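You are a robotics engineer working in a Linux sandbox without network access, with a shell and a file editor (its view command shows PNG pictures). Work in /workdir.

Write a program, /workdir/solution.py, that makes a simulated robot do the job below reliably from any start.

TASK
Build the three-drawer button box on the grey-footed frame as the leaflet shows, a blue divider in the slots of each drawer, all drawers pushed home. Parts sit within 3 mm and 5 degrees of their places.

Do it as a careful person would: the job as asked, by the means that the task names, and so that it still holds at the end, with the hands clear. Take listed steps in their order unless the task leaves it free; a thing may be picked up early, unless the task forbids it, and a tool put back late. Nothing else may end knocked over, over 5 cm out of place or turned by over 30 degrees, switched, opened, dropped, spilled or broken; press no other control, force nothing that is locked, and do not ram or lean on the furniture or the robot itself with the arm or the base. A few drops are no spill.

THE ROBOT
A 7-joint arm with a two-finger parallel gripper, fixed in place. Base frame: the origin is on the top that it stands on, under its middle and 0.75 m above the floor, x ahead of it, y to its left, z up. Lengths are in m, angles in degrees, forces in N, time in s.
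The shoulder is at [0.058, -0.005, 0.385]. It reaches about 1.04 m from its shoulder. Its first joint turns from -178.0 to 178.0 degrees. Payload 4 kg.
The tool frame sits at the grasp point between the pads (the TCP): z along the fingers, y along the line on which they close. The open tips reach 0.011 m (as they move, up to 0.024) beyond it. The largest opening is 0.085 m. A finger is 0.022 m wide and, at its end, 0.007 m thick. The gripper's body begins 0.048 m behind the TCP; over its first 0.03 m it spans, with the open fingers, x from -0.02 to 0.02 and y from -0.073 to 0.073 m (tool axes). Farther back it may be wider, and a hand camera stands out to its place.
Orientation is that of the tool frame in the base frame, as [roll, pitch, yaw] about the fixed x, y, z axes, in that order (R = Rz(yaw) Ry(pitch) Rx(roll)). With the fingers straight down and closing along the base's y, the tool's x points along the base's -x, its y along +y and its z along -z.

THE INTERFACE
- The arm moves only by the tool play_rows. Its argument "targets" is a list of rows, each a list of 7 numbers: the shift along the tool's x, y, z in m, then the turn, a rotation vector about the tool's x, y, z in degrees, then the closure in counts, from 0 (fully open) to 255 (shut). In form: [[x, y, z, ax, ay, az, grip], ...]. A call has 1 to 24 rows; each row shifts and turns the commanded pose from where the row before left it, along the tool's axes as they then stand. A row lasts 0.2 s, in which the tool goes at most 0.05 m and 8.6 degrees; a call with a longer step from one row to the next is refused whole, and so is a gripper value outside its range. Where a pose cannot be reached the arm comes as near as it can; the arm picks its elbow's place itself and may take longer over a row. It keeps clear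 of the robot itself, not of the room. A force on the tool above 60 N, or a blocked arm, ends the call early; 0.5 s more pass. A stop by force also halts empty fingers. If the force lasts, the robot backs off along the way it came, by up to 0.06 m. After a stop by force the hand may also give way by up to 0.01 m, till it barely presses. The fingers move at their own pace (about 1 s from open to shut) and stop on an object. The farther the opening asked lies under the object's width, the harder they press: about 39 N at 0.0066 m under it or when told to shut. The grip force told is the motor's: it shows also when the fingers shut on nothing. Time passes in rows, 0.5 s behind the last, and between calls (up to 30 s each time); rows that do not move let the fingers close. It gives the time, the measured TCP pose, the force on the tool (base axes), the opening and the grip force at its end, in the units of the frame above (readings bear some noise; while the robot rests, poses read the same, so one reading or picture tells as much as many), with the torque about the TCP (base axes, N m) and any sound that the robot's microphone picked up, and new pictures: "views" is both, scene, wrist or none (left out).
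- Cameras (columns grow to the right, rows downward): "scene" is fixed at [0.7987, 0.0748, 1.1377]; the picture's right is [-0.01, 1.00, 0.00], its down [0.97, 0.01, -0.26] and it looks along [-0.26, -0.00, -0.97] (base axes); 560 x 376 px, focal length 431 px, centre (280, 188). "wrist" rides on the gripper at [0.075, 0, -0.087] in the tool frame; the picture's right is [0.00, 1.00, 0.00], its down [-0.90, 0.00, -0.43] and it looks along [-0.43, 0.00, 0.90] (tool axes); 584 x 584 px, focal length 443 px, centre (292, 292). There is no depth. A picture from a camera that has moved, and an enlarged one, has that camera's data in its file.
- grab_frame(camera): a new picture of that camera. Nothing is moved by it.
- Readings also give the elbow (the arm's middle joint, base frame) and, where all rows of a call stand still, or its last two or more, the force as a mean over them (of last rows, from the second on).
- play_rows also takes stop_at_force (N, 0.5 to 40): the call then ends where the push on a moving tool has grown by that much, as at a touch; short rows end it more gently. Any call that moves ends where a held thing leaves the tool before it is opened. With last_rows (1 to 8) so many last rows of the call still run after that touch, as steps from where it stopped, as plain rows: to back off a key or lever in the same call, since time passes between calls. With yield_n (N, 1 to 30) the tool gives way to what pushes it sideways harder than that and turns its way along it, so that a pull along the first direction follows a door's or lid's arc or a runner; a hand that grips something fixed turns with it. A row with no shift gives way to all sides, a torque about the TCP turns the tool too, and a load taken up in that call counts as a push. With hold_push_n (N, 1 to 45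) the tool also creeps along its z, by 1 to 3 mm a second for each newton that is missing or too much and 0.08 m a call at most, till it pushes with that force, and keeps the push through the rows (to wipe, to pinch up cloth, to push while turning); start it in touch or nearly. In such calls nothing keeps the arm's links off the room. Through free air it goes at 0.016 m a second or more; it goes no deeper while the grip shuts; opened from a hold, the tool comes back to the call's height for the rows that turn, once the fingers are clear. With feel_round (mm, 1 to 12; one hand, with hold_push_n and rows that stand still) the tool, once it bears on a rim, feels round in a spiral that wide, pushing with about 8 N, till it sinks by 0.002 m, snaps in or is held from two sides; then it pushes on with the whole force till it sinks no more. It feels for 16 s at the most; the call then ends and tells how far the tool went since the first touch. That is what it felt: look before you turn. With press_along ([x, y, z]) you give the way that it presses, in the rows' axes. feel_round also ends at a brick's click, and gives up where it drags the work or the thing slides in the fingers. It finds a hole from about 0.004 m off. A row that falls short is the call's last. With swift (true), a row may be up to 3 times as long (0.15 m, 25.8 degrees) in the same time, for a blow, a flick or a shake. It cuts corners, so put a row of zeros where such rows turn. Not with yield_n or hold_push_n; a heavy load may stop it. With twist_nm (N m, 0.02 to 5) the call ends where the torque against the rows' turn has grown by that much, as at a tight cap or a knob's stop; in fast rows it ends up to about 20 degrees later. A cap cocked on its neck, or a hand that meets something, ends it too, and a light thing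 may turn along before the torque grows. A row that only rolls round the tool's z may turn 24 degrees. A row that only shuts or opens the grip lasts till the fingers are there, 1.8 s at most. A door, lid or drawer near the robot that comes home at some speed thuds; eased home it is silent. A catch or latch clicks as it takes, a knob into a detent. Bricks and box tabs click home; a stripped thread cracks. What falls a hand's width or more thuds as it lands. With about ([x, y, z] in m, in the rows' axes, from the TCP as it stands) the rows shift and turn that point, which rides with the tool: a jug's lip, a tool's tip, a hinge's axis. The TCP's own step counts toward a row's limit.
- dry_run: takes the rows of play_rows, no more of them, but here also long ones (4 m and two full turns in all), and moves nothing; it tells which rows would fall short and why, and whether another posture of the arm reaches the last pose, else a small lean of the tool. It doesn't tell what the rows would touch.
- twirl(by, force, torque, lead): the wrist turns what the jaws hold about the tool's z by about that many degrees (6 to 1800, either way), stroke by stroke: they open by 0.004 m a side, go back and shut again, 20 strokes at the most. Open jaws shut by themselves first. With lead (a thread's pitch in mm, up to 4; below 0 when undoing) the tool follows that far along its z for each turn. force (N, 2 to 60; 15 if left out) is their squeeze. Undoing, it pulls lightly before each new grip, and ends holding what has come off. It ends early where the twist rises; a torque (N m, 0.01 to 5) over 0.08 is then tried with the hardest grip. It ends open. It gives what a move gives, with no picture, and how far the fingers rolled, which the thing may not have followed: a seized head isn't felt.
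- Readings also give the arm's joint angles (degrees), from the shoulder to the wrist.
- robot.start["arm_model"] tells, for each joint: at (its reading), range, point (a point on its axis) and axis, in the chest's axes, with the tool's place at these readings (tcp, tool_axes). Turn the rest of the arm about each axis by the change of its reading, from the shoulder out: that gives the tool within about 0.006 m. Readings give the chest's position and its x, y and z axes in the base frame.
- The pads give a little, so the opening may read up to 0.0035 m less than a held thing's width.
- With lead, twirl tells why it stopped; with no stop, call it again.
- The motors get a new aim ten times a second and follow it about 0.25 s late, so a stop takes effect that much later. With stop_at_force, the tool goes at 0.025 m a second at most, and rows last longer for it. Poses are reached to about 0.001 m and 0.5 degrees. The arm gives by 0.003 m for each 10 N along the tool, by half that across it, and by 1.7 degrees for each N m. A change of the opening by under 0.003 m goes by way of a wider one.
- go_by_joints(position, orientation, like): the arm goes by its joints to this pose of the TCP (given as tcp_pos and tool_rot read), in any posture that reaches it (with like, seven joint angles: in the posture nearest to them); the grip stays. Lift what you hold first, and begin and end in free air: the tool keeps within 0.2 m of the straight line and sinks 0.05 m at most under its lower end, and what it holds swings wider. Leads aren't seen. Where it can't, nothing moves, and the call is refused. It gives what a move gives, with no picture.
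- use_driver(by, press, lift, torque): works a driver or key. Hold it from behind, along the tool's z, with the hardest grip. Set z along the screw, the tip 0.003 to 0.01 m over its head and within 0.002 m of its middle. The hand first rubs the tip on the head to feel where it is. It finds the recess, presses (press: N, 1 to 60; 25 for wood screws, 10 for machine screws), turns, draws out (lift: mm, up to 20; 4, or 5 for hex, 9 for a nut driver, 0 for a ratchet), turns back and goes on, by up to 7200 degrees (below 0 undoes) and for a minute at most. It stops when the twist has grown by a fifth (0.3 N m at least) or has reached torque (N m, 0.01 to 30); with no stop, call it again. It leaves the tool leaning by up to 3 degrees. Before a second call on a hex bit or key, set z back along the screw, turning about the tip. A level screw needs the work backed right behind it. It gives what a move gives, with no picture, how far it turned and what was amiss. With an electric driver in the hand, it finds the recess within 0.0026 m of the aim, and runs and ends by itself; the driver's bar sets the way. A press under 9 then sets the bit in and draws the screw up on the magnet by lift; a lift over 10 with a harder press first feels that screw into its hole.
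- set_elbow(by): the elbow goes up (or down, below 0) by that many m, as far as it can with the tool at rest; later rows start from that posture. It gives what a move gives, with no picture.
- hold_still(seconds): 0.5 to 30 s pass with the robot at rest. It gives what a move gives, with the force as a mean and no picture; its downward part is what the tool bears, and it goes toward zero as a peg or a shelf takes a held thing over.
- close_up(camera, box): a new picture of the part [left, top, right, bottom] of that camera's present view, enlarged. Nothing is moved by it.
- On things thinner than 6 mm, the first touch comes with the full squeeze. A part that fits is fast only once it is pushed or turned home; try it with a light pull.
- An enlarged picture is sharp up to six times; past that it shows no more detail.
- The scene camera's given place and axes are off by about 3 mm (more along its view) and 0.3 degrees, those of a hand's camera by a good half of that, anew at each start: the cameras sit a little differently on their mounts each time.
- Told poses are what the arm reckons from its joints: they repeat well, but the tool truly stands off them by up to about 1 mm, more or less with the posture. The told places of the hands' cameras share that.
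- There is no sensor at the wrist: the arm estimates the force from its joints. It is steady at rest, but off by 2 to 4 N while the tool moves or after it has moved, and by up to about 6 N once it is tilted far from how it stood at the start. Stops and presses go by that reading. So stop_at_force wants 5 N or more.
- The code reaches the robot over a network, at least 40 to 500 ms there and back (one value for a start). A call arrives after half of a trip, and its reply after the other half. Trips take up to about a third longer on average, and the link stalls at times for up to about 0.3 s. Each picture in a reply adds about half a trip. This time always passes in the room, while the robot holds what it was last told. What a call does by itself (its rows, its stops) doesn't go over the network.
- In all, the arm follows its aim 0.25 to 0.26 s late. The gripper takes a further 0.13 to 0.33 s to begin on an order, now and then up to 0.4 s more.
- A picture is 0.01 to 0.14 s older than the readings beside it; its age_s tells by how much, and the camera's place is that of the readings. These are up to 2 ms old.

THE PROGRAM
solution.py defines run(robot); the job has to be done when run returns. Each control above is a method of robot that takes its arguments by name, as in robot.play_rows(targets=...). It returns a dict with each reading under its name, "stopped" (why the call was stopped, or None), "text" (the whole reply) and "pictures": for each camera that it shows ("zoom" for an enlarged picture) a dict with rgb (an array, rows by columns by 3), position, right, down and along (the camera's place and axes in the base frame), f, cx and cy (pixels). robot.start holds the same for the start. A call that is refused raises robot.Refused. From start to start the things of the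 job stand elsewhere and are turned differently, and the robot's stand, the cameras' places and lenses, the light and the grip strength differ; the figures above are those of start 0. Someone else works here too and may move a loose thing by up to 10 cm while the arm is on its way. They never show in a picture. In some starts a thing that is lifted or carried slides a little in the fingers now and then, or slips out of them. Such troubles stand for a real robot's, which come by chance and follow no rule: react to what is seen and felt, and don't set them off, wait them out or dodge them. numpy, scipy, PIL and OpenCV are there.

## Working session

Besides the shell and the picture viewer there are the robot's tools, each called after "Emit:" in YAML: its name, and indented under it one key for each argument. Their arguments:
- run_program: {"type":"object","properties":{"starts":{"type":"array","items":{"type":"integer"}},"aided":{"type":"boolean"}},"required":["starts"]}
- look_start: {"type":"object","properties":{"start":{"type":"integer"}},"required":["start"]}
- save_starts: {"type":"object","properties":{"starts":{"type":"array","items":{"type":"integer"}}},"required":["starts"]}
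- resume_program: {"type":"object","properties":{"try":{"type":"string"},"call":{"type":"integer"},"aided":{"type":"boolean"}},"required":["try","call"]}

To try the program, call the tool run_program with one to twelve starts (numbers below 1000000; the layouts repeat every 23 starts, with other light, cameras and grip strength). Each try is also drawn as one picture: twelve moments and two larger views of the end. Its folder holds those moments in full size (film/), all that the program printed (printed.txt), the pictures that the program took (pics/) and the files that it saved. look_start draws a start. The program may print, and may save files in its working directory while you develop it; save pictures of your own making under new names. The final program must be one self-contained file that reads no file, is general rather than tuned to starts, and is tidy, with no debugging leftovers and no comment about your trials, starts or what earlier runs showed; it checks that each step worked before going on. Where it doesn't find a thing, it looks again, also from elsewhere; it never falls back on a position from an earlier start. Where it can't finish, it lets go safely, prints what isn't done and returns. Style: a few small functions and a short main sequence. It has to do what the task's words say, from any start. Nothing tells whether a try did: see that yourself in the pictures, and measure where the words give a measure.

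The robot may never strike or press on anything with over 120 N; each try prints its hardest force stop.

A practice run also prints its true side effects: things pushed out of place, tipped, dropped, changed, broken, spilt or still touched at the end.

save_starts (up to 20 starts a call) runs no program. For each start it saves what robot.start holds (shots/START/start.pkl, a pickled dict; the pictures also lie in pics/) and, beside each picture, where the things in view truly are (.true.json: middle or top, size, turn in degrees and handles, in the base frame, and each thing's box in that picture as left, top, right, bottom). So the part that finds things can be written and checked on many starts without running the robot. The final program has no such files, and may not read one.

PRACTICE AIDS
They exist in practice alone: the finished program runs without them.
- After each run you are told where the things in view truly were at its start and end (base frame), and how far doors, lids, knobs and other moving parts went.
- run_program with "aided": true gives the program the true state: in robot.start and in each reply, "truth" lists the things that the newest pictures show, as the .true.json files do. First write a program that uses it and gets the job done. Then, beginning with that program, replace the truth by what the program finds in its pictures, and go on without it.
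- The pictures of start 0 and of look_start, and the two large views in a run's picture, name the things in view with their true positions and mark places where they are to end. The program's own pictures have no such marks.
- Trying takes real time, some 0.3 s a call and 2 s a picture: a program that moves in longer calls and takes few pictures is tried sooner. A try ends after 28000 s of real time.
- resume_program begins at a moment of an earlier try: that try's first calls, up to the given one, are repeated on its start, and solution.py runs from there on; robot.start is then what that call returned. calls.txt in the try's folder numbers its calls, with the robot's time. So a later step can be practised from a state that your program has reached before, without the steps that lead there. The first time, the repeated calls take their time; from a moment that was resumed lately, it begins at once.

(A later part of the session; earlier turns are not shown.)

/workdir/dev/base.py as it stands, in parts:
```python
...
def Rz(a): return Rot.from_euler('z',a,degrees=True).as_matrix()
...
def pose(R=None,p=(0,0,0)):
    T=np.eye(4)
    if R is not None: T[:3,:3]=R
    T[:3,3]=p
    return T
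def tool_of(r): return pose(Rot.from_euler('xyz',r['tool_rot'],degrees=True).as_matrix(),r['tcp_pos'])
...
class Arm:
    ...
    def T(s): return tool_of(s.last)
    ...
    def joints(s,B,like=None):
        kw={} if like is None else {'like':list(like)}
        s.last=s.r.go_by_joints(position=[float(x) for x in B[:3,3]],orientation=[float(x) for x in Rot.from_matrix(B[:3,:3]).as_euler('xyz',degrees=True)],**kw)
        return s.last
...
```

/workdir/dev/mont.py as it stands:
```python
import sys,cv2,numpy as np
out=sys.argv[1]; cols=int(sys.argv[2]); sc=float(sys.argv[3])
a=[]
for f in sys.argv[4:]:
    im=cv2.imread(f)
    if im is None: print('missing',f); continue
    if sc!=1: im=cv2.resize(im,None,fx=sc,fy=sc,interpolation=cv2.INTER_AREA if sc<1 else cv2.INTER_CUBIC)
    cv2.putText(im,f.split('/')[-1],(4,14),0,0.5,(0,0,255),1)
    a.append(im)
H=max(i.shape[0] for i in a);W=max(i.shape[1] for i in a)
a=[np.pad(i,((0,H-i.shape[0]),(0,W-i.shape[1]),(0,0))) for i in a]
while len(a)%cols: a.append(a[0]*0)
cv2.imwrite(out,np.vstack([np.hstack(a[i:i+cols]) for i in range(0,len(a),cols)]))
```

View /workdir/runs/006_start0/film.png

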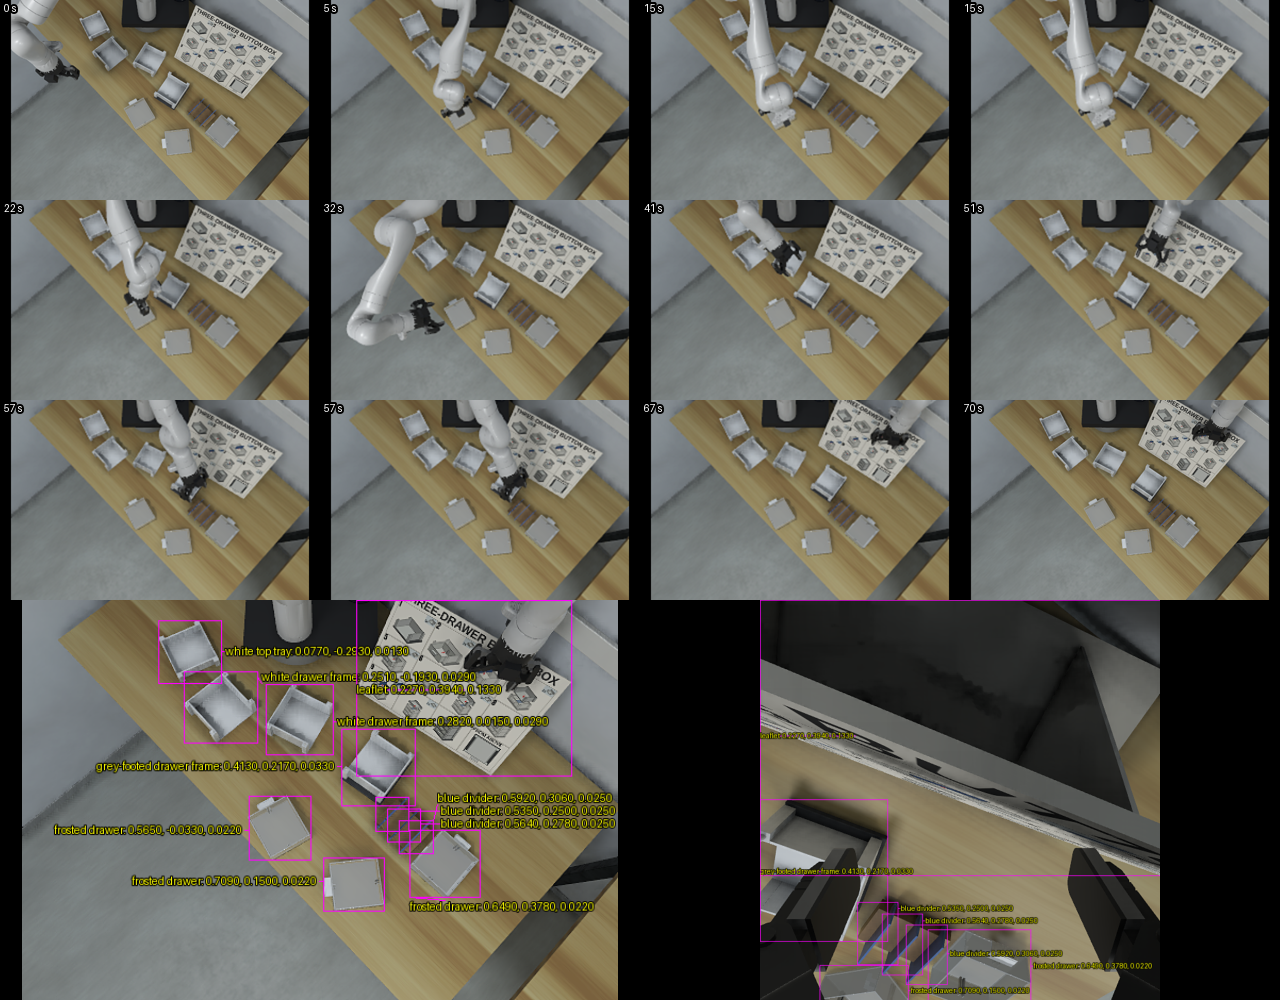

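View /workdir/dev/a.png

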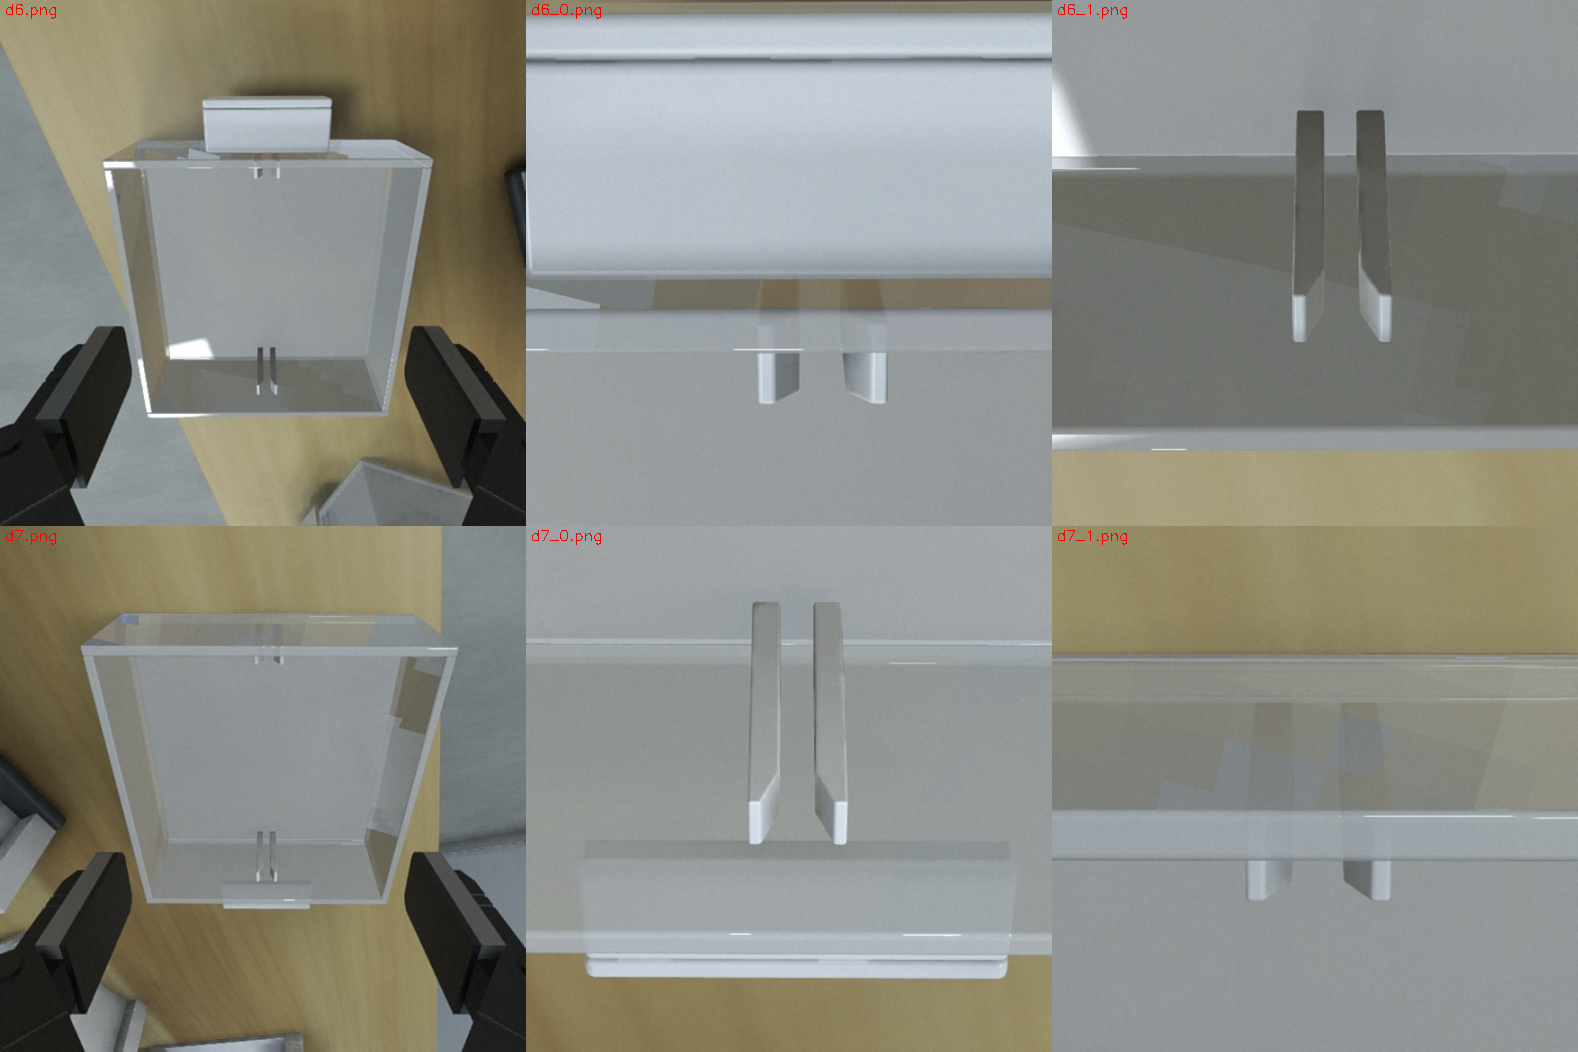

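View /workdir/dev/b.png

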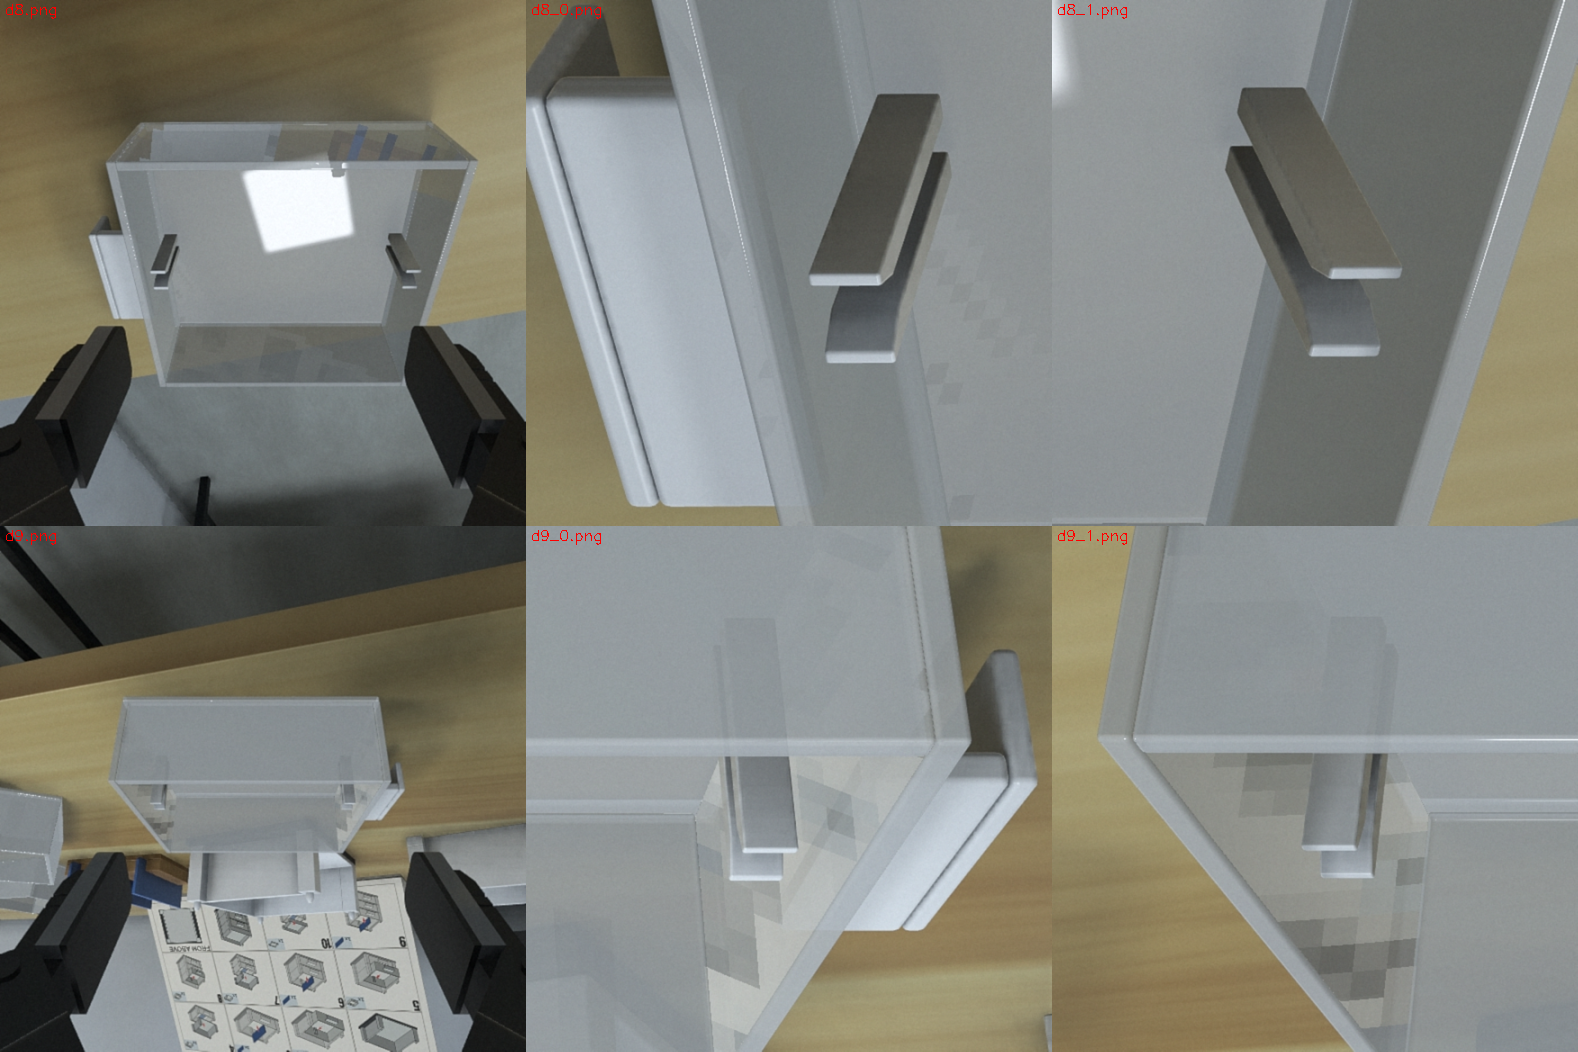

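View /workdir/dev/c.png

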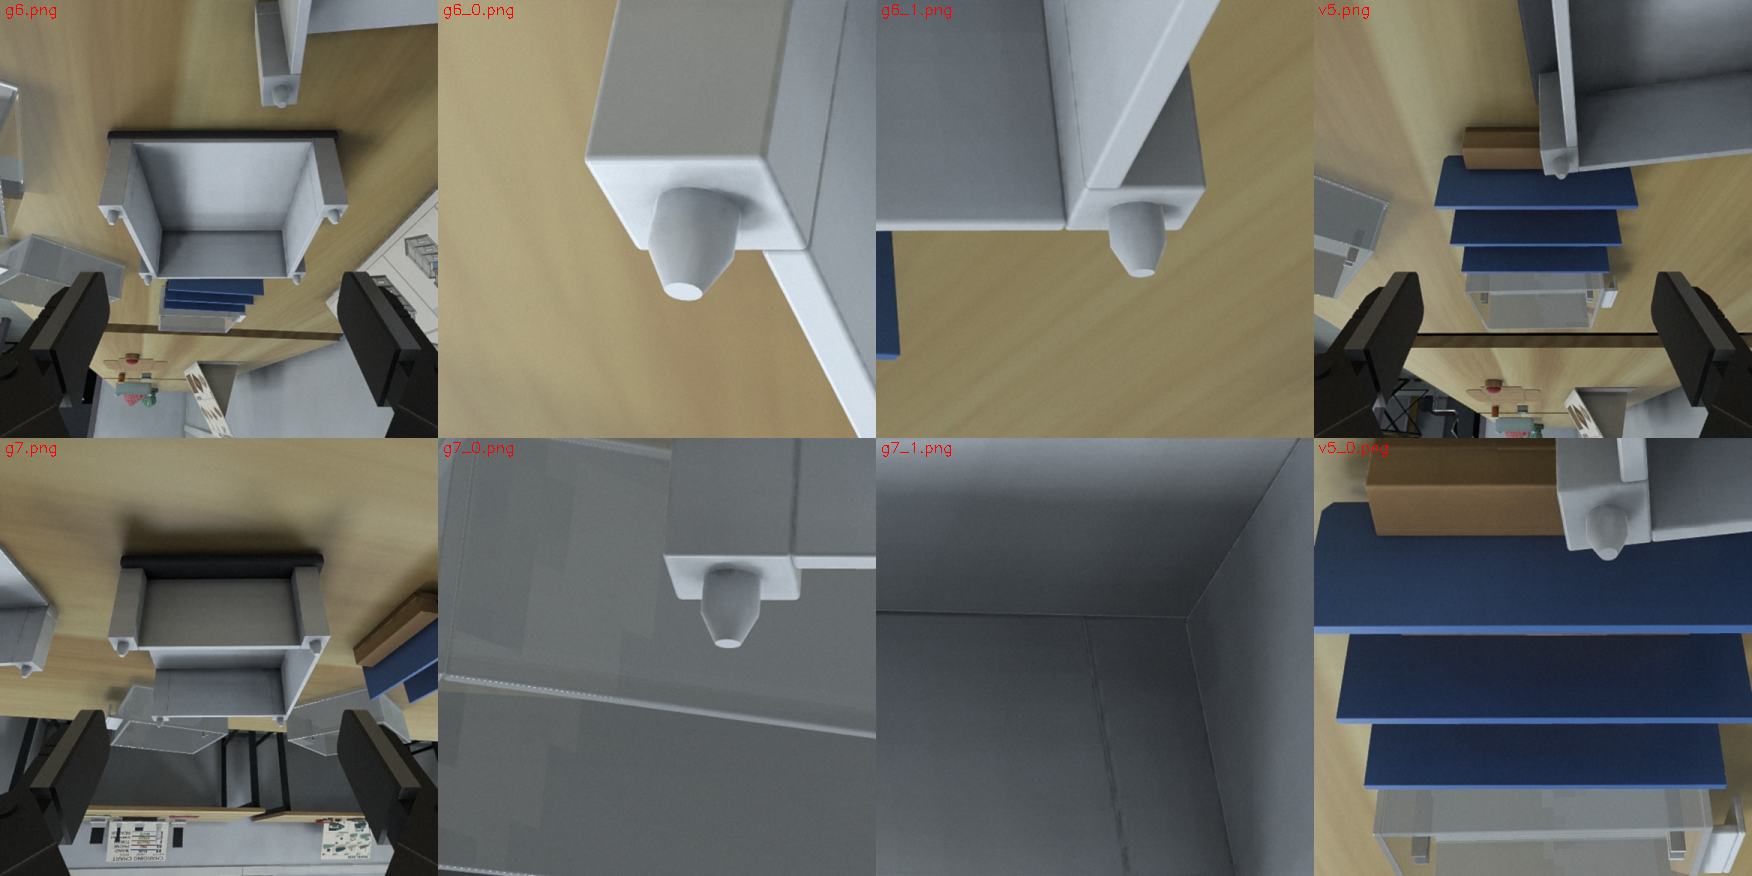

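```bash
cd /workdir; cat > dev/geo.py <<'E'
import numpy as np, cv2, pickle, glob, sys
from scipy.spatial.transform import Rotation as Rot
from scipy.ndimage import map_coordinates
sys.path.insert(0,'dev')
from base import *
D0=dict(xo=.070,yo=.060,xi=.056,xw=.060,yp=.046,yb=.057,H=.050,t=.003,fz=.008,fx=.074,fy0=-.060,fy1=.064,
 TH=.026,tt=.003,tyb=.057,txw=.060,txi=.056,
 dx=.055,dy=.058,dH=.043,dw=.0025,dt=.0025,hx=.0225,hy=.018,hz=.030,ht=.003,hl=.014,rx0=.0018,rx1=.0045,rl=.007,rz=.030,
 vx=.0015,vy=.0545,vH=.038,vz=.006,bx=.055,by=.04,bz=.018)
def B(x0,x1,y0,y1,z0,z1): return [[min(x0,x1),min(y0,y1),z0],[max(x0,x1),max(y0,y1),z1]]
def boxes(kind,d):
    g=type('G',(),d); o=[]
    if kind in('frame','base'):
        z=g.fz if kind=='base' else 0
        for s in(1,-1):
            for u in (1,-1): o.append(B(s*g.xi,s*g.xo,u*g.yp,u*g.yo,z,z+g.H))
            o.append(B(s*g.xi,s*g.xw,-g.yp,g.yp,z,z+g.H))
        o.append(B(-g.xi,g.xi,g.yb,g.yo,z,z+g.H))
        o.append(B(-g.xi,g.xi,-g.yo,g.yb,z,z+g.t))
        if kind=='base': o.append(B(-g.fx,g.fx,g.fy0,g.fy1,0,z))
    if kind=='tray':
        for s in(1,-1):
            for u in (1,-1): o.append(B(s*g.txi,s*g.xo,u*g.yp,u*g.yo,0,g.TH))
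            o.append(B(s*g.txi,s*g.txw,-g.yp,g.yp,0,g.TH))
            o.append(B(-g.txi,g.txi,s*g.tyb,s*g.yo,0,g.TH))
        o.append(B(-g.txi,g.txi,-g.tyb,g.tyb,0,g.tt))
    if kind=='drawer':
        for s in(1,-1):
            o.append(B(s*(g.dx-g.dw),s*g.dx,-g.dy,g.dy,0,g.dH))
            o.append(B(-g.dx+g.dw,g.dx-g.dw,s*(g.dy-g.dw),s*g.dy,0,g.dH))
            for u in(1,-1): o.append(B(u*g.rx0,u*g.rx1,s*(g.dy-g.dw),s*(g.dy-g.dw-g.rl),g.dt,g.rz))
        o.append(B(-g.dx+g.dw,g.dx-g.dw,-g.dy+g.dw,g.dy-g.dw,0,g.dt))
        o.append(B(-g.hx,g.hx,-g.dy,-g.dy-g.hy+g.ht,g.hz-g.ht,g.hz))
        o.append(B(-g.hx,g.hx,-g.dy-g.hy+g.ht,-g.dy-g.hy,g.hz-g.hl,g.hz))
    if kind=='rack':
        for k in(-1,0,1): o.append(B(k*.04-g.vx,k*.04+g.vx,-g.vy,g.vy,g.vz,g.vz+g.vH))
        o.append(B(-g.bx,g.bx,-g.by,g.by,0,g.bz))
    return np.array(o)
def inside(P,bx,e=0): return ((P[:,None]>bx[:,0]-e)&(P[:,None]<bx[:,1]+e)).all(2).any(1)
def samples(bx,step=0.004):
    I=[];F=[];A=[]
    for i,(lo,hi) in enumerate(bx):
        for ax in range(3):
            L=hi[ax]-lo[ax]
            if L<0.005: continue
            n=max(1,int((L-0.002)/step)); a,b=[k for k in range(3) if k!=ax]
            for u in(0,1):
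                for v in(0,1):
                    for k in range(n):
                        f=np.zeros(3); f[ax]=(0.001+(k+.5)/n*(L-0.002))/L; f[a]=u; f[b]=v
                        I.append(i);F.append(f);A.append(ax)
    I,F,A=map(np.array,(I,F,A))
    P=bx[I,0]+F*(bx[I,1]-bx[I,0]); E=np.eye(3)
    cnt=sum(inside(P+1e-4*(u*E[(A+1)%3]+v*E[(A+2)%3]),bx).astype(int) for u in(1,-1) for v in(1,-1))
    k=cnt%2==1
    return I[k],F[k],A[k]
def hidden(P,eye,bx):
    d=eye-P; d=np.where(abs(d)<1e-9,1e-9,d)
    t0=(bx[:,0]+1e-4-P[:,None])/d[:,None]; t1=(bx[:,1]-1e-4-P[:,None])/d[:,None]
    a=np.minimum(t0,t1).max(2); b=np.maximum(t0,t1).min(2)
    return ((a<b)&(b>0)&(a<1)).any(1)
def camT(p):
    R=np.array([p['right'],p['down'],p['along']]).T; u,_,v=np.linalg.svd(R)
    return pose(u@v,p['position'])
def expo(v): return pose(Rot.from_rotvec(v[3:]).as_matrix(),v[:3])
def prj(p,M,P):
    Q=P@M[:3,:3].T+M[:3,3]
    return Q[:,:2]/Q[:,2:]*p['f']+[p['cx']-.5,p['cy']-.5]
def prep(p):
    z=max(1,p['f']/443)
    im=cv2.GaussianBlur(np.log(p['rgb'].astype(np.float32)+12),(0,0),0.7*z**.5)
    return im
def measure(im,uv,n,R):
    s=np.arange(-R-1,R+1.01,.5); t=np.c_[-n[:,1],n[:,0]]
    acc=0
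    for k in(-1.5,0,1.5):
        xy=(uv+k*t)[:,None]+s[None,:,None]*n[:,None]
        acc=acc+cv2.remap(im,xy[...,0].astype(np.float32),xy[...,1].astype(np.float32),cv2.INTER_LINEAR,borderMode=cv2.BORDER_REPLICATE)/3
    g=acc[:,2:]-acc[:,:-2]; s=s[1:-1]
    L=g.mean(2); C=g[...,0]-g[...,2]
    m=np.sqrt(L**2+C**2)
    pk=(m[:,1:-1]>=m[:,2:])&(m[:,1:-1]>m[:,:-2])
    sc=np.where(pk,np.minimum(m[:,1:-1],.06)*np.exp(-.5*(s[1:-1]/(.6*R))**2),0)
    j=sc.argmax(1)+1; i=np.arange(len(j))
    a,b,c=m[i,j-1],m[i,j],m[i,j+1]
    off=s[j]+.25*(a-c)/np.minimum(a-2*b+c,-1e-9)
    return off,np.where(pk.any(1),b,0)
views=[]
for f in sorted(glob.glob('runs/005_start0/*.pkl')+glob.glob('runs/006_start0/[dg]*.pkl')):
    n=f.split('/')[-1][:-4]
    if n.startswith('g7'): continue
    d=pickle.load(open(f,'rb')); views.append((n,d['pic'],prep(d['pic']),camT(d['pic']),tool_of(d['r'])))
parts={'g':('base',[.453,.131,-33]),'d':('drawer',[.565+.009*np.sin(np.radians(59)),-.033+.009*np.cos(np.radians(59)),-59]),'w':('frame',[.282,.015,152]),'t':('tray',[.077,-.293,-152]),'v':('rack',[.564,.278,45])}
keys=list(D0); pk=list(parts); vn=sorted(set(v[0][:2] for v in views))
x0=np.r_[[D0[k] for k in keys],np.concatenate([[p[1][0],p[1][1],np.radians(p[1][2])] for p in parts.values()]),np.zeros(6),np.zeros(6*len(vn))]
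sig=np.r_[[.003]*len(keys),[.002,.002,.01]*len(pk),[.002]*3,[.003]*3,([.0004]*3+[.001]*3)*len(vn)]
x=x0.copy(); nk=len(keys); ic=nk+3*len(pk)
def setup(x,v):
    kind=parts[v[0][0]][0]; j=nk+3*pk.index(v[0][0]); iv=ic+6+6*vn.index(v[0][:2])
    bx=boxes(kind,dict(zip(keys,x[:nk])))
    M=np.linalg.inv(v[3]@expo(x[ic:ic+6]+x[iv:iv+6]))@pose(Rz(np.degrees(x[j+2])),[x[j],x[j+1],0])
    return bx,M,list(range(nk))+list(range(j,j+3))+list(range(ic,ic+6))+list(range(iv,iv+6))
for it,R in enumerate([7,6,5,4,4,3,3,2.5,2,2,2,2]):
    Hh=np.diag(1/sig**2); gg=(x0-x)/sig**2; rs=[]
    if it<3:
        Hh[:nk,:nk]+=np.eye(nk)*1e12
    for v in views:
        p=v[1]; z=max(1,p['f']/443)
        if z>1 and it<5: continue
        bx,M,idx=setup(x,v); I,F,A=samples(bx,0.004 if z==1 else 0.002)
        P=bx[I,0]+F*(bx[I,1]-bx[I,0])
        uv=prj(p,M,P); t=prj(p,M,P+1e-4*np.eye(3)[A])-uv; t/=np.linalg.norm(t,axis=1)[:,None]; n=np.c_[-t[:,1],t[:,0]]
        ok=~hidden(P,np.linalg.inv(M)[:3,3],bx)&(uv>5).all(1)&(uv<579).all(1)
        I,F,uv,n=I[ok],F[ok],uv[ok],n[ok]
        if not len(I): continue
        off,st=measure(v[2],uv,n,R*z)
        w=(st>0.015/z)*np.minimum(st*z/.05,1)/(1+(off/(R*z/3))**2)**2/(1.0*z)**2
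        J=[]
        for k in idx:
            y=x.copy(); y[k]+=1e-6; b2,M2,_=setup(y,v)
            J.append(((prj(p,M2,b2[I,0]+F*(b2[I,1]-b2[I,0]))-uv)*n).sum(1)/1e-6)
        J=np.array(J).T
        Hh[np.ix_(idx,idx)]+=J.T@(J*w[:,None]); gg[idx]+=J.T@(w*off); rs.append(np.median(abs(off[st>.03/z]))/z)
        if it==11:
            im=cv2.resize(p['rgb'][...,::-1],None,fx=2,fy=2,interpolation=cv2.INTER_CUBIC)
            for a,o,s in zip(uv,off,st): cv2.circle(im,tuple(np.round((a*2+.5)*4).astype(int)),5,(0,255,0) if abs(o)<.6*z and s>.015/z else (0,0,255),-1,cv2.LINE_AA,2)
            cv2.imwrite(f'dev/fit_{v[0]}.png',im)
    x+=np.linalg.solve(Hh,gg); print(it,np.round(np.mean(rs),3))
sd=np.sqrt(np.diag(np.linalg.inv(Hh)))
print({k:f'{a*1e3:.2f}+-{b*1e3:.2f}' for k,a,b in zip(keys,x,sd)})
print(np.round(x[nk:ic].reshape(-1,3)*[1e3,1e3,57.296],2)); print('cam',np.round(x[ic:ic+6]*1e3,2))
for i,n in enumerate(vn): print(n,np.round(x[ic+6+6*i:ic+12+6*i]*1e3,2))
print(np.round(np.linalg.inv(views[0][4])@views[0][3],4))
E
time python3 dev/geo.py
```

```text
0 1.589
1 1.019
2 0.732
3 0.592
4 0.514
5 0.475
6 0.425
7 0.369
8 0.337
9 0.324
10 0.318
11 0.311
{'xo': '69.73+-0.13', 'yo': '59.80+-0.11', 'xi': '55.91+-0.10', 'xw': '59.84+-0.11', 'yp': '45.83+-0.09', 'yb': '56.83+-0.11', 'H': '50.06+-0.16', 't': '3.95+-0.16', 'fz': '7.66+-0.19', 'fx': '73.81+-0.15', 'fy0': '-59.61+-0.14', 'fy1': '63.49+-0.19', 'TH': '26.13+-0.24', 'tt': '4.64+-0.27', 'tyb': '56.81+-0.11', 'txw': '59.84+-0.12', 'txi': '55.78+-0.11', 'dx': '54.81+-0.11', 'dy': '57.76+-0.11', 'dH': '42.64+-0.18', 'dw': '2.87+-0.03', 'dt': '3.25+-0.19', 'hx': '21.93+-0.10', 'hy': '17.93+-0.06', 'hz': '31.38+-0.20', 'ht': '2.81+-0.14', 'hl': '17.17+-0.57', 'rx0': '1.80+-0.04', 'rx1': '4.66+-0.04', 'rl': '6.05+-0.05',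 'rz': '30.02+-0.22', 'vx': '1.54+-0.02', 'vy': '54.14+-0.09', 'vH': '37.59+-0.35', 'vz': '5.58+-0.50', 'bx': '54.93+-0.09', 'by': '39.90+-0.09', 'bz': '17.24+-0.43'}
[[ 452.35  130.33  -32.73]
 [ 572.53  -28.58  -58.83]
 [ 282.36   14.9   151.88]
 [  77.51 -293.18 -151.76]
 [ 563.35  278.34   45.11]]
cam [-0.15 -0.09  1.01  0.7  -1.08 -0.51]
d0 [ 0.35  0.33 -0.68 -0.53  0.62 -0.43]
d1 [ 0.13 -0.16  0.1   0.15  0.28  0.02]
d2 [ 0.2   0.28  0.13 -0.27  0.06  0.29]
d3 [-0.13  0.54  0.15 -0.88 -0.31 -0.13]
d4 [-0.28  0.31  0.17 -0.58 -0.38 -0.12]
d5 [-1.13 -0.11  0.22  0.23 -0.93  0.1 ]
d6 [ 0.25  0.16 -0.1  -0.01  0.06 -0.53]
d7 [-0.04 -0.09  0.16  0.06 -0.27 -0.08]
d8 [ 0.2   0.02 -0.02  0.36 -0.03  0.42]
d9 [ 0.07 -0.41 -0.09  0.49 -0.27  0.14]
g0 [ 0.62  0.17 -0.17 -0.34  0.88 -0.1 ]
g1 [ 0.52 -0.5   0.35  0.34  0.59  0.48]
g2 [ 0.11  0.18 -0.89 -0.23  0.02 -0.06]
g3 [-0.51 -0.54 -0.02  0.73 -0.8  -0.2 ]
g4 [-0.42  0.7   0.86 -1.02 -0.29  0.07]
g5 [-0.69  0.19  0.81 -0.64 -0.65 -0.5 ]
g6 [ 0.76 -0.5  -0.11  1.06  0.92  0.41]
t0 [ 0.02  0.22 -0.39 -0.22  0.24 -0.14]
t1 [ 0.01  0.48  0.56 -0.52  0.16 -0.02]
t2 [ 0.91  0.23 -0.05  0.02  1.49  0.4 ]
t3 [ 0.03  0.42  0.42 -0.52 -0.04 -0.04]
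t4 [ 0.58  0.23  0.01 -0.42  0.74 -0.  ]
v1 [-1.03  0.06 -0.02 -0.34 -1.41  0.18]
v2 [-0.2   0.34 -0.1  -0.46 -0.46 -0.24]
v3 [ 0.1   0.21  0.25 -0.11  0.14 -0.1 ]
v4 [ 0.07 -0.89 -0.1   1.26  0.08  0.08]
w1 [ 0.26 -0.23 -0.53  0.17  0.38 -0.14]
w2 [-0.27 -1.26 -0.46  1.75 -0.26  0.24]
w3 [-0.6  -0.09  0.03 -0.08 -0.73 -0.31]
w4 [ 0.1  -0.31 -0.44  0.63  0.06  0.24]
[[-8.000e-04 -9.025e-01 -4.306e-01  7.620e-02]
 [ 1.000e+00 -7.000e-04 -5.000e-04 -1.100e-03]
 [ 1.000e-04 -4.306e-01  9.025e-01 -8.720e-02]
 [ 0.000e+00  0.000e+00  0.000e+00  1.000e+00]]
real	0m8.116s
user	0m13.907s
sys	0m0.513s
```

```bash
cd /workdir; python3 - <<'E'
import sys,glob,pickle; sys.path.insert(0,'dev')
from base import *
for f in sorted(glob.glob('runs/005_start0/*.pkl')+glob.glob('runs/006_start0/[dg][6-9]*.pkl')):
    d=pickle.load(open(f,'rb')); T=tool_of(d['r']); p=d['pic']
    print(f[-8:],np.round((np.linalg.inv(T)@np.r_[p['position'],1])[:3]*1e3,1),np.round(T[:3,:3].T@p['along'],4),p['position'],p['age_s'])
E
python3 dev/mont.py dev/a.png 3 0.5 dev/fit_{g1,g6,d8,d2,t1,v2}.png
```

```text
0/d0.pkl [ 76.2  -1.1 -87.2] [-4.307e-01 -5.000e-04  9.025e-01] [ 0.5626 -0.0309  0.2429] 0.054
0/d1.pkl [ 76.7  -1.  -88. ] [-4.306e-01 -6.000e-04  9.025e-01] [0.5156 0.0479 0.2222] 0.034
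0/d2.pkl [ 76.1   1.  -87.9] [-4.305e-01 -1.000e-04  9.026e-01] [ 0.4823 -0.0812  0.2214] 0.046
0/d3.pkl [ 74.3   1.4 -88.4] [-0.429  -0.      0.9034] [ 0.6128 -0.1136  0.221 ] 0.05
0/d4.pkl [ 74.2  -1.1 -88.2] [-4.297e-01  3.000e-04  9.031e-01] [0.6444 0.0166 0.2212] 0.043
0/d5.pkl [ 76.3   0.1 -88.3] [-0.4306 -0.001   0.9025] [ 0.4396 -0.0013  0.2023] 0.05
0/g0.pkl [ 76.6  -0.  -87.1] [-4.309e-01 -7.000e-04  9.024e-01] [0.4506 0.1323 0.2541] 0.025
0/g1.pkl [ 76.5  -0.5 -88.5] [-4.311e-01 -3.000e-04  9.023e-01] [0.3721 0.1832 0.2328] 0.026
0/g2.pkl [ 75.4   1.5 -88.5] [-0.4302 -0.0017  0.9028] [0.3993 0.0518 0.2327] 0.025
0/g3.pkl [ 73.7   0.3 -87.9] [-0.43   -0.      0.9028] [0.5305 0.0792 0.2317] 0.055
0/g4.pkl [ 74.7  -1.4 -88.1] [-4.314e-01 -5.000e-04  9.023e-01] [0.5038 0.211  0.2326] 0.025
0/g5.pkl [ 76.1   1.2 -88. ] [-0.4295 -0.0012  0.9031] [0.3266 0.1047 0.2129] 0.054
0/t0.pkl [ 75.   -1.  -88.4] [-0.4316  0.0014  0.9021] [ 0.0777 -0.2921  0.2341] 0.036
0/t1.pkl [ 74.3  -1.2 -88. ] [-0.4324  0.0012  0.9017] [ 0.1599 -0.2484  0.2132] 0.037
0/t2.pkl [ 75.9  -1.5 -87.7] [-0.4316 -0.0022  0.902 ] [ 0.0312 -0.209   0.2121] 0.054
0/t3.pkl [ 76.    1.3 -88.6] [-0.43   -0.0015  0.9028] [-0.0081 -0.336   0.2128] 0.051
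0/t4.pkl [ 73.6   0.9 -88.3] [-4.279e-01 -6.000e-04  9.038e-01] [ 0.1205 -0.3746  0.2121] 0.028
0/v1.pkl [ 76.3   1.2 -87.9] [-4.286e-01 -4.000e-04  9.034e-01] [0.4954 0.212  0.2248] 0.042
0/v2.pkl [ 74.1   1.7 -87.2] [-4.301e-01  6.000e-04  9.029e-01] [0.6305 0.2118 0.2246] 0.05
0/v3.pkl [ 74.7  -1.5 -88.2] [-4.305e-01  1.000e-04  9.026e-01] [0.6294 0.3452 0.2241] 0.034
0/v4.pkl [ 76.7  -1.2 -88.1] [-4.295e-01 -7.000e-04  9.030e-01] [0.4958 0.3449 0.2258] 0.05
0/w1.pkl [ 73.7  -0.2 -87.8] [-0.4297 -0.0014  0.903 ] [ 0.3641 -0.0293  0.2287] 0.038
0/w2.pkl [ 75.2  -1.6 -88.5] [-0.4312  0.0014  0.9023] [0.3251 0.099  0.2289] 0.041
0/w3.pkl [ 76.8  -0.2 -87.9] [-0.4304 -0.0011  0.9026] [0.1994 0.0602 0.27  ] 0.047
0/w4.pkl [ 75.4   1.7 -87.8] [-4.297e-01 -9.000e-04  9.030e-01] [ 0.2378 -0.0687  0.2573] 0.053
0/d6.pkl [ 75.8   1.6 -87.8] [-0.4308 -0.0014  0.9025] [ 0.5004 -0.0709  0.1773] 0.031
d6_0.pkl [ 75.1   2.  -87.3] [-0.4317 -0.0019  0.9019] [ 0.5008 -0.0701  0.1768] 0.035
d6_1.pkl [ 75.1   2.2 -87.2] [-0.4315 -0.0019  0.902 ] [ 0.5007 -0.07    0.1767] 0.028
0/d7.pkl [ 73.6  -1.3 -87.9] [-4.300e-01  4.000e-04  9.028e-01] [0.6481 0.0187 0.1612] 0.038
d7_0.pkl [ 73.6  -1.1 -88.2] [-4.290e-01  8.000e-04  9.033e-01] [0.6482 0.0185 0.1615] 0.032
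d7_1.pkl [ 73.5  -1.2 -88.4] [-4.288e-01  8.000e-04  9.034e-01] [0.6481 0.0185 0.1617] 0.025
0/d8.pkl [ 77.   -1.8 -87.7] [-4.298e-01 -1.000e-04  9.029e-01] [0.5128 0.0536 0.1621] 0.038
d8_0.pkl [ 76.8  -1.8 -87.7] [-0.4307  0.001   0.9026] [0.5129 0.0534 0.1621] 0.051
d8_1.pkl [ 76.8  -2.  -87.8] [-0.4306  0.0011  0.9026] [0.5128 0.0533 0.1622] 0.044
0/d9.pkl [ 73.8   1.  -86.7] [-4.292e-01  7.000e-04  9.032e-01] [ 0.668  -0.2033  0.1139] 0.049
d9_0.pkl [ 73.6   1.  -87.2] [-0.4278 -0.      0.9038] [ 0.6681 -0.2035  0.1144] 0.042
d9_1.pkl [ 73.5   1.5 -87.4] [-4.279e-01 -2.000e-04  9.039e-01] [ 0.6677 -0.2038  0.1146] 0.045
0/g6.pkl [ 74.6   1.5 -88.2] [-0.4291 -0.0016  0.9033] [ 0.3337 -0.0516  0.1572] 0.05
g6_0.pkl [ 74.5   1.5 -88.4] [-0.4286 -0.0018  0.9035] [ 0.3337 -0.0516  0.1574] 0.03
g6_1.pkl [ 74.3   1.6 -88.4] [-0.4283 -0.0019  0.9037] [ 0.3337 -0.0515  0.1575] 0.053
0/g7.pkl [ 75.4  -0.6 -89. ] [-0.4294  0.0016  0.9031] [0.2682 0.2496 0.156 ] 0.031
g7_0.pkl [ 75.3  -0.6 -89.1] [-0.4289  0.0023  0.9034] [0.2682 0.2495 0.1562] 0.025
g7_1.pkl [ 75.1  -0.7 -89.1] [-0.4286  0.0026  0.9035] [0.2683 0.2494 0.1563] 0.028
```

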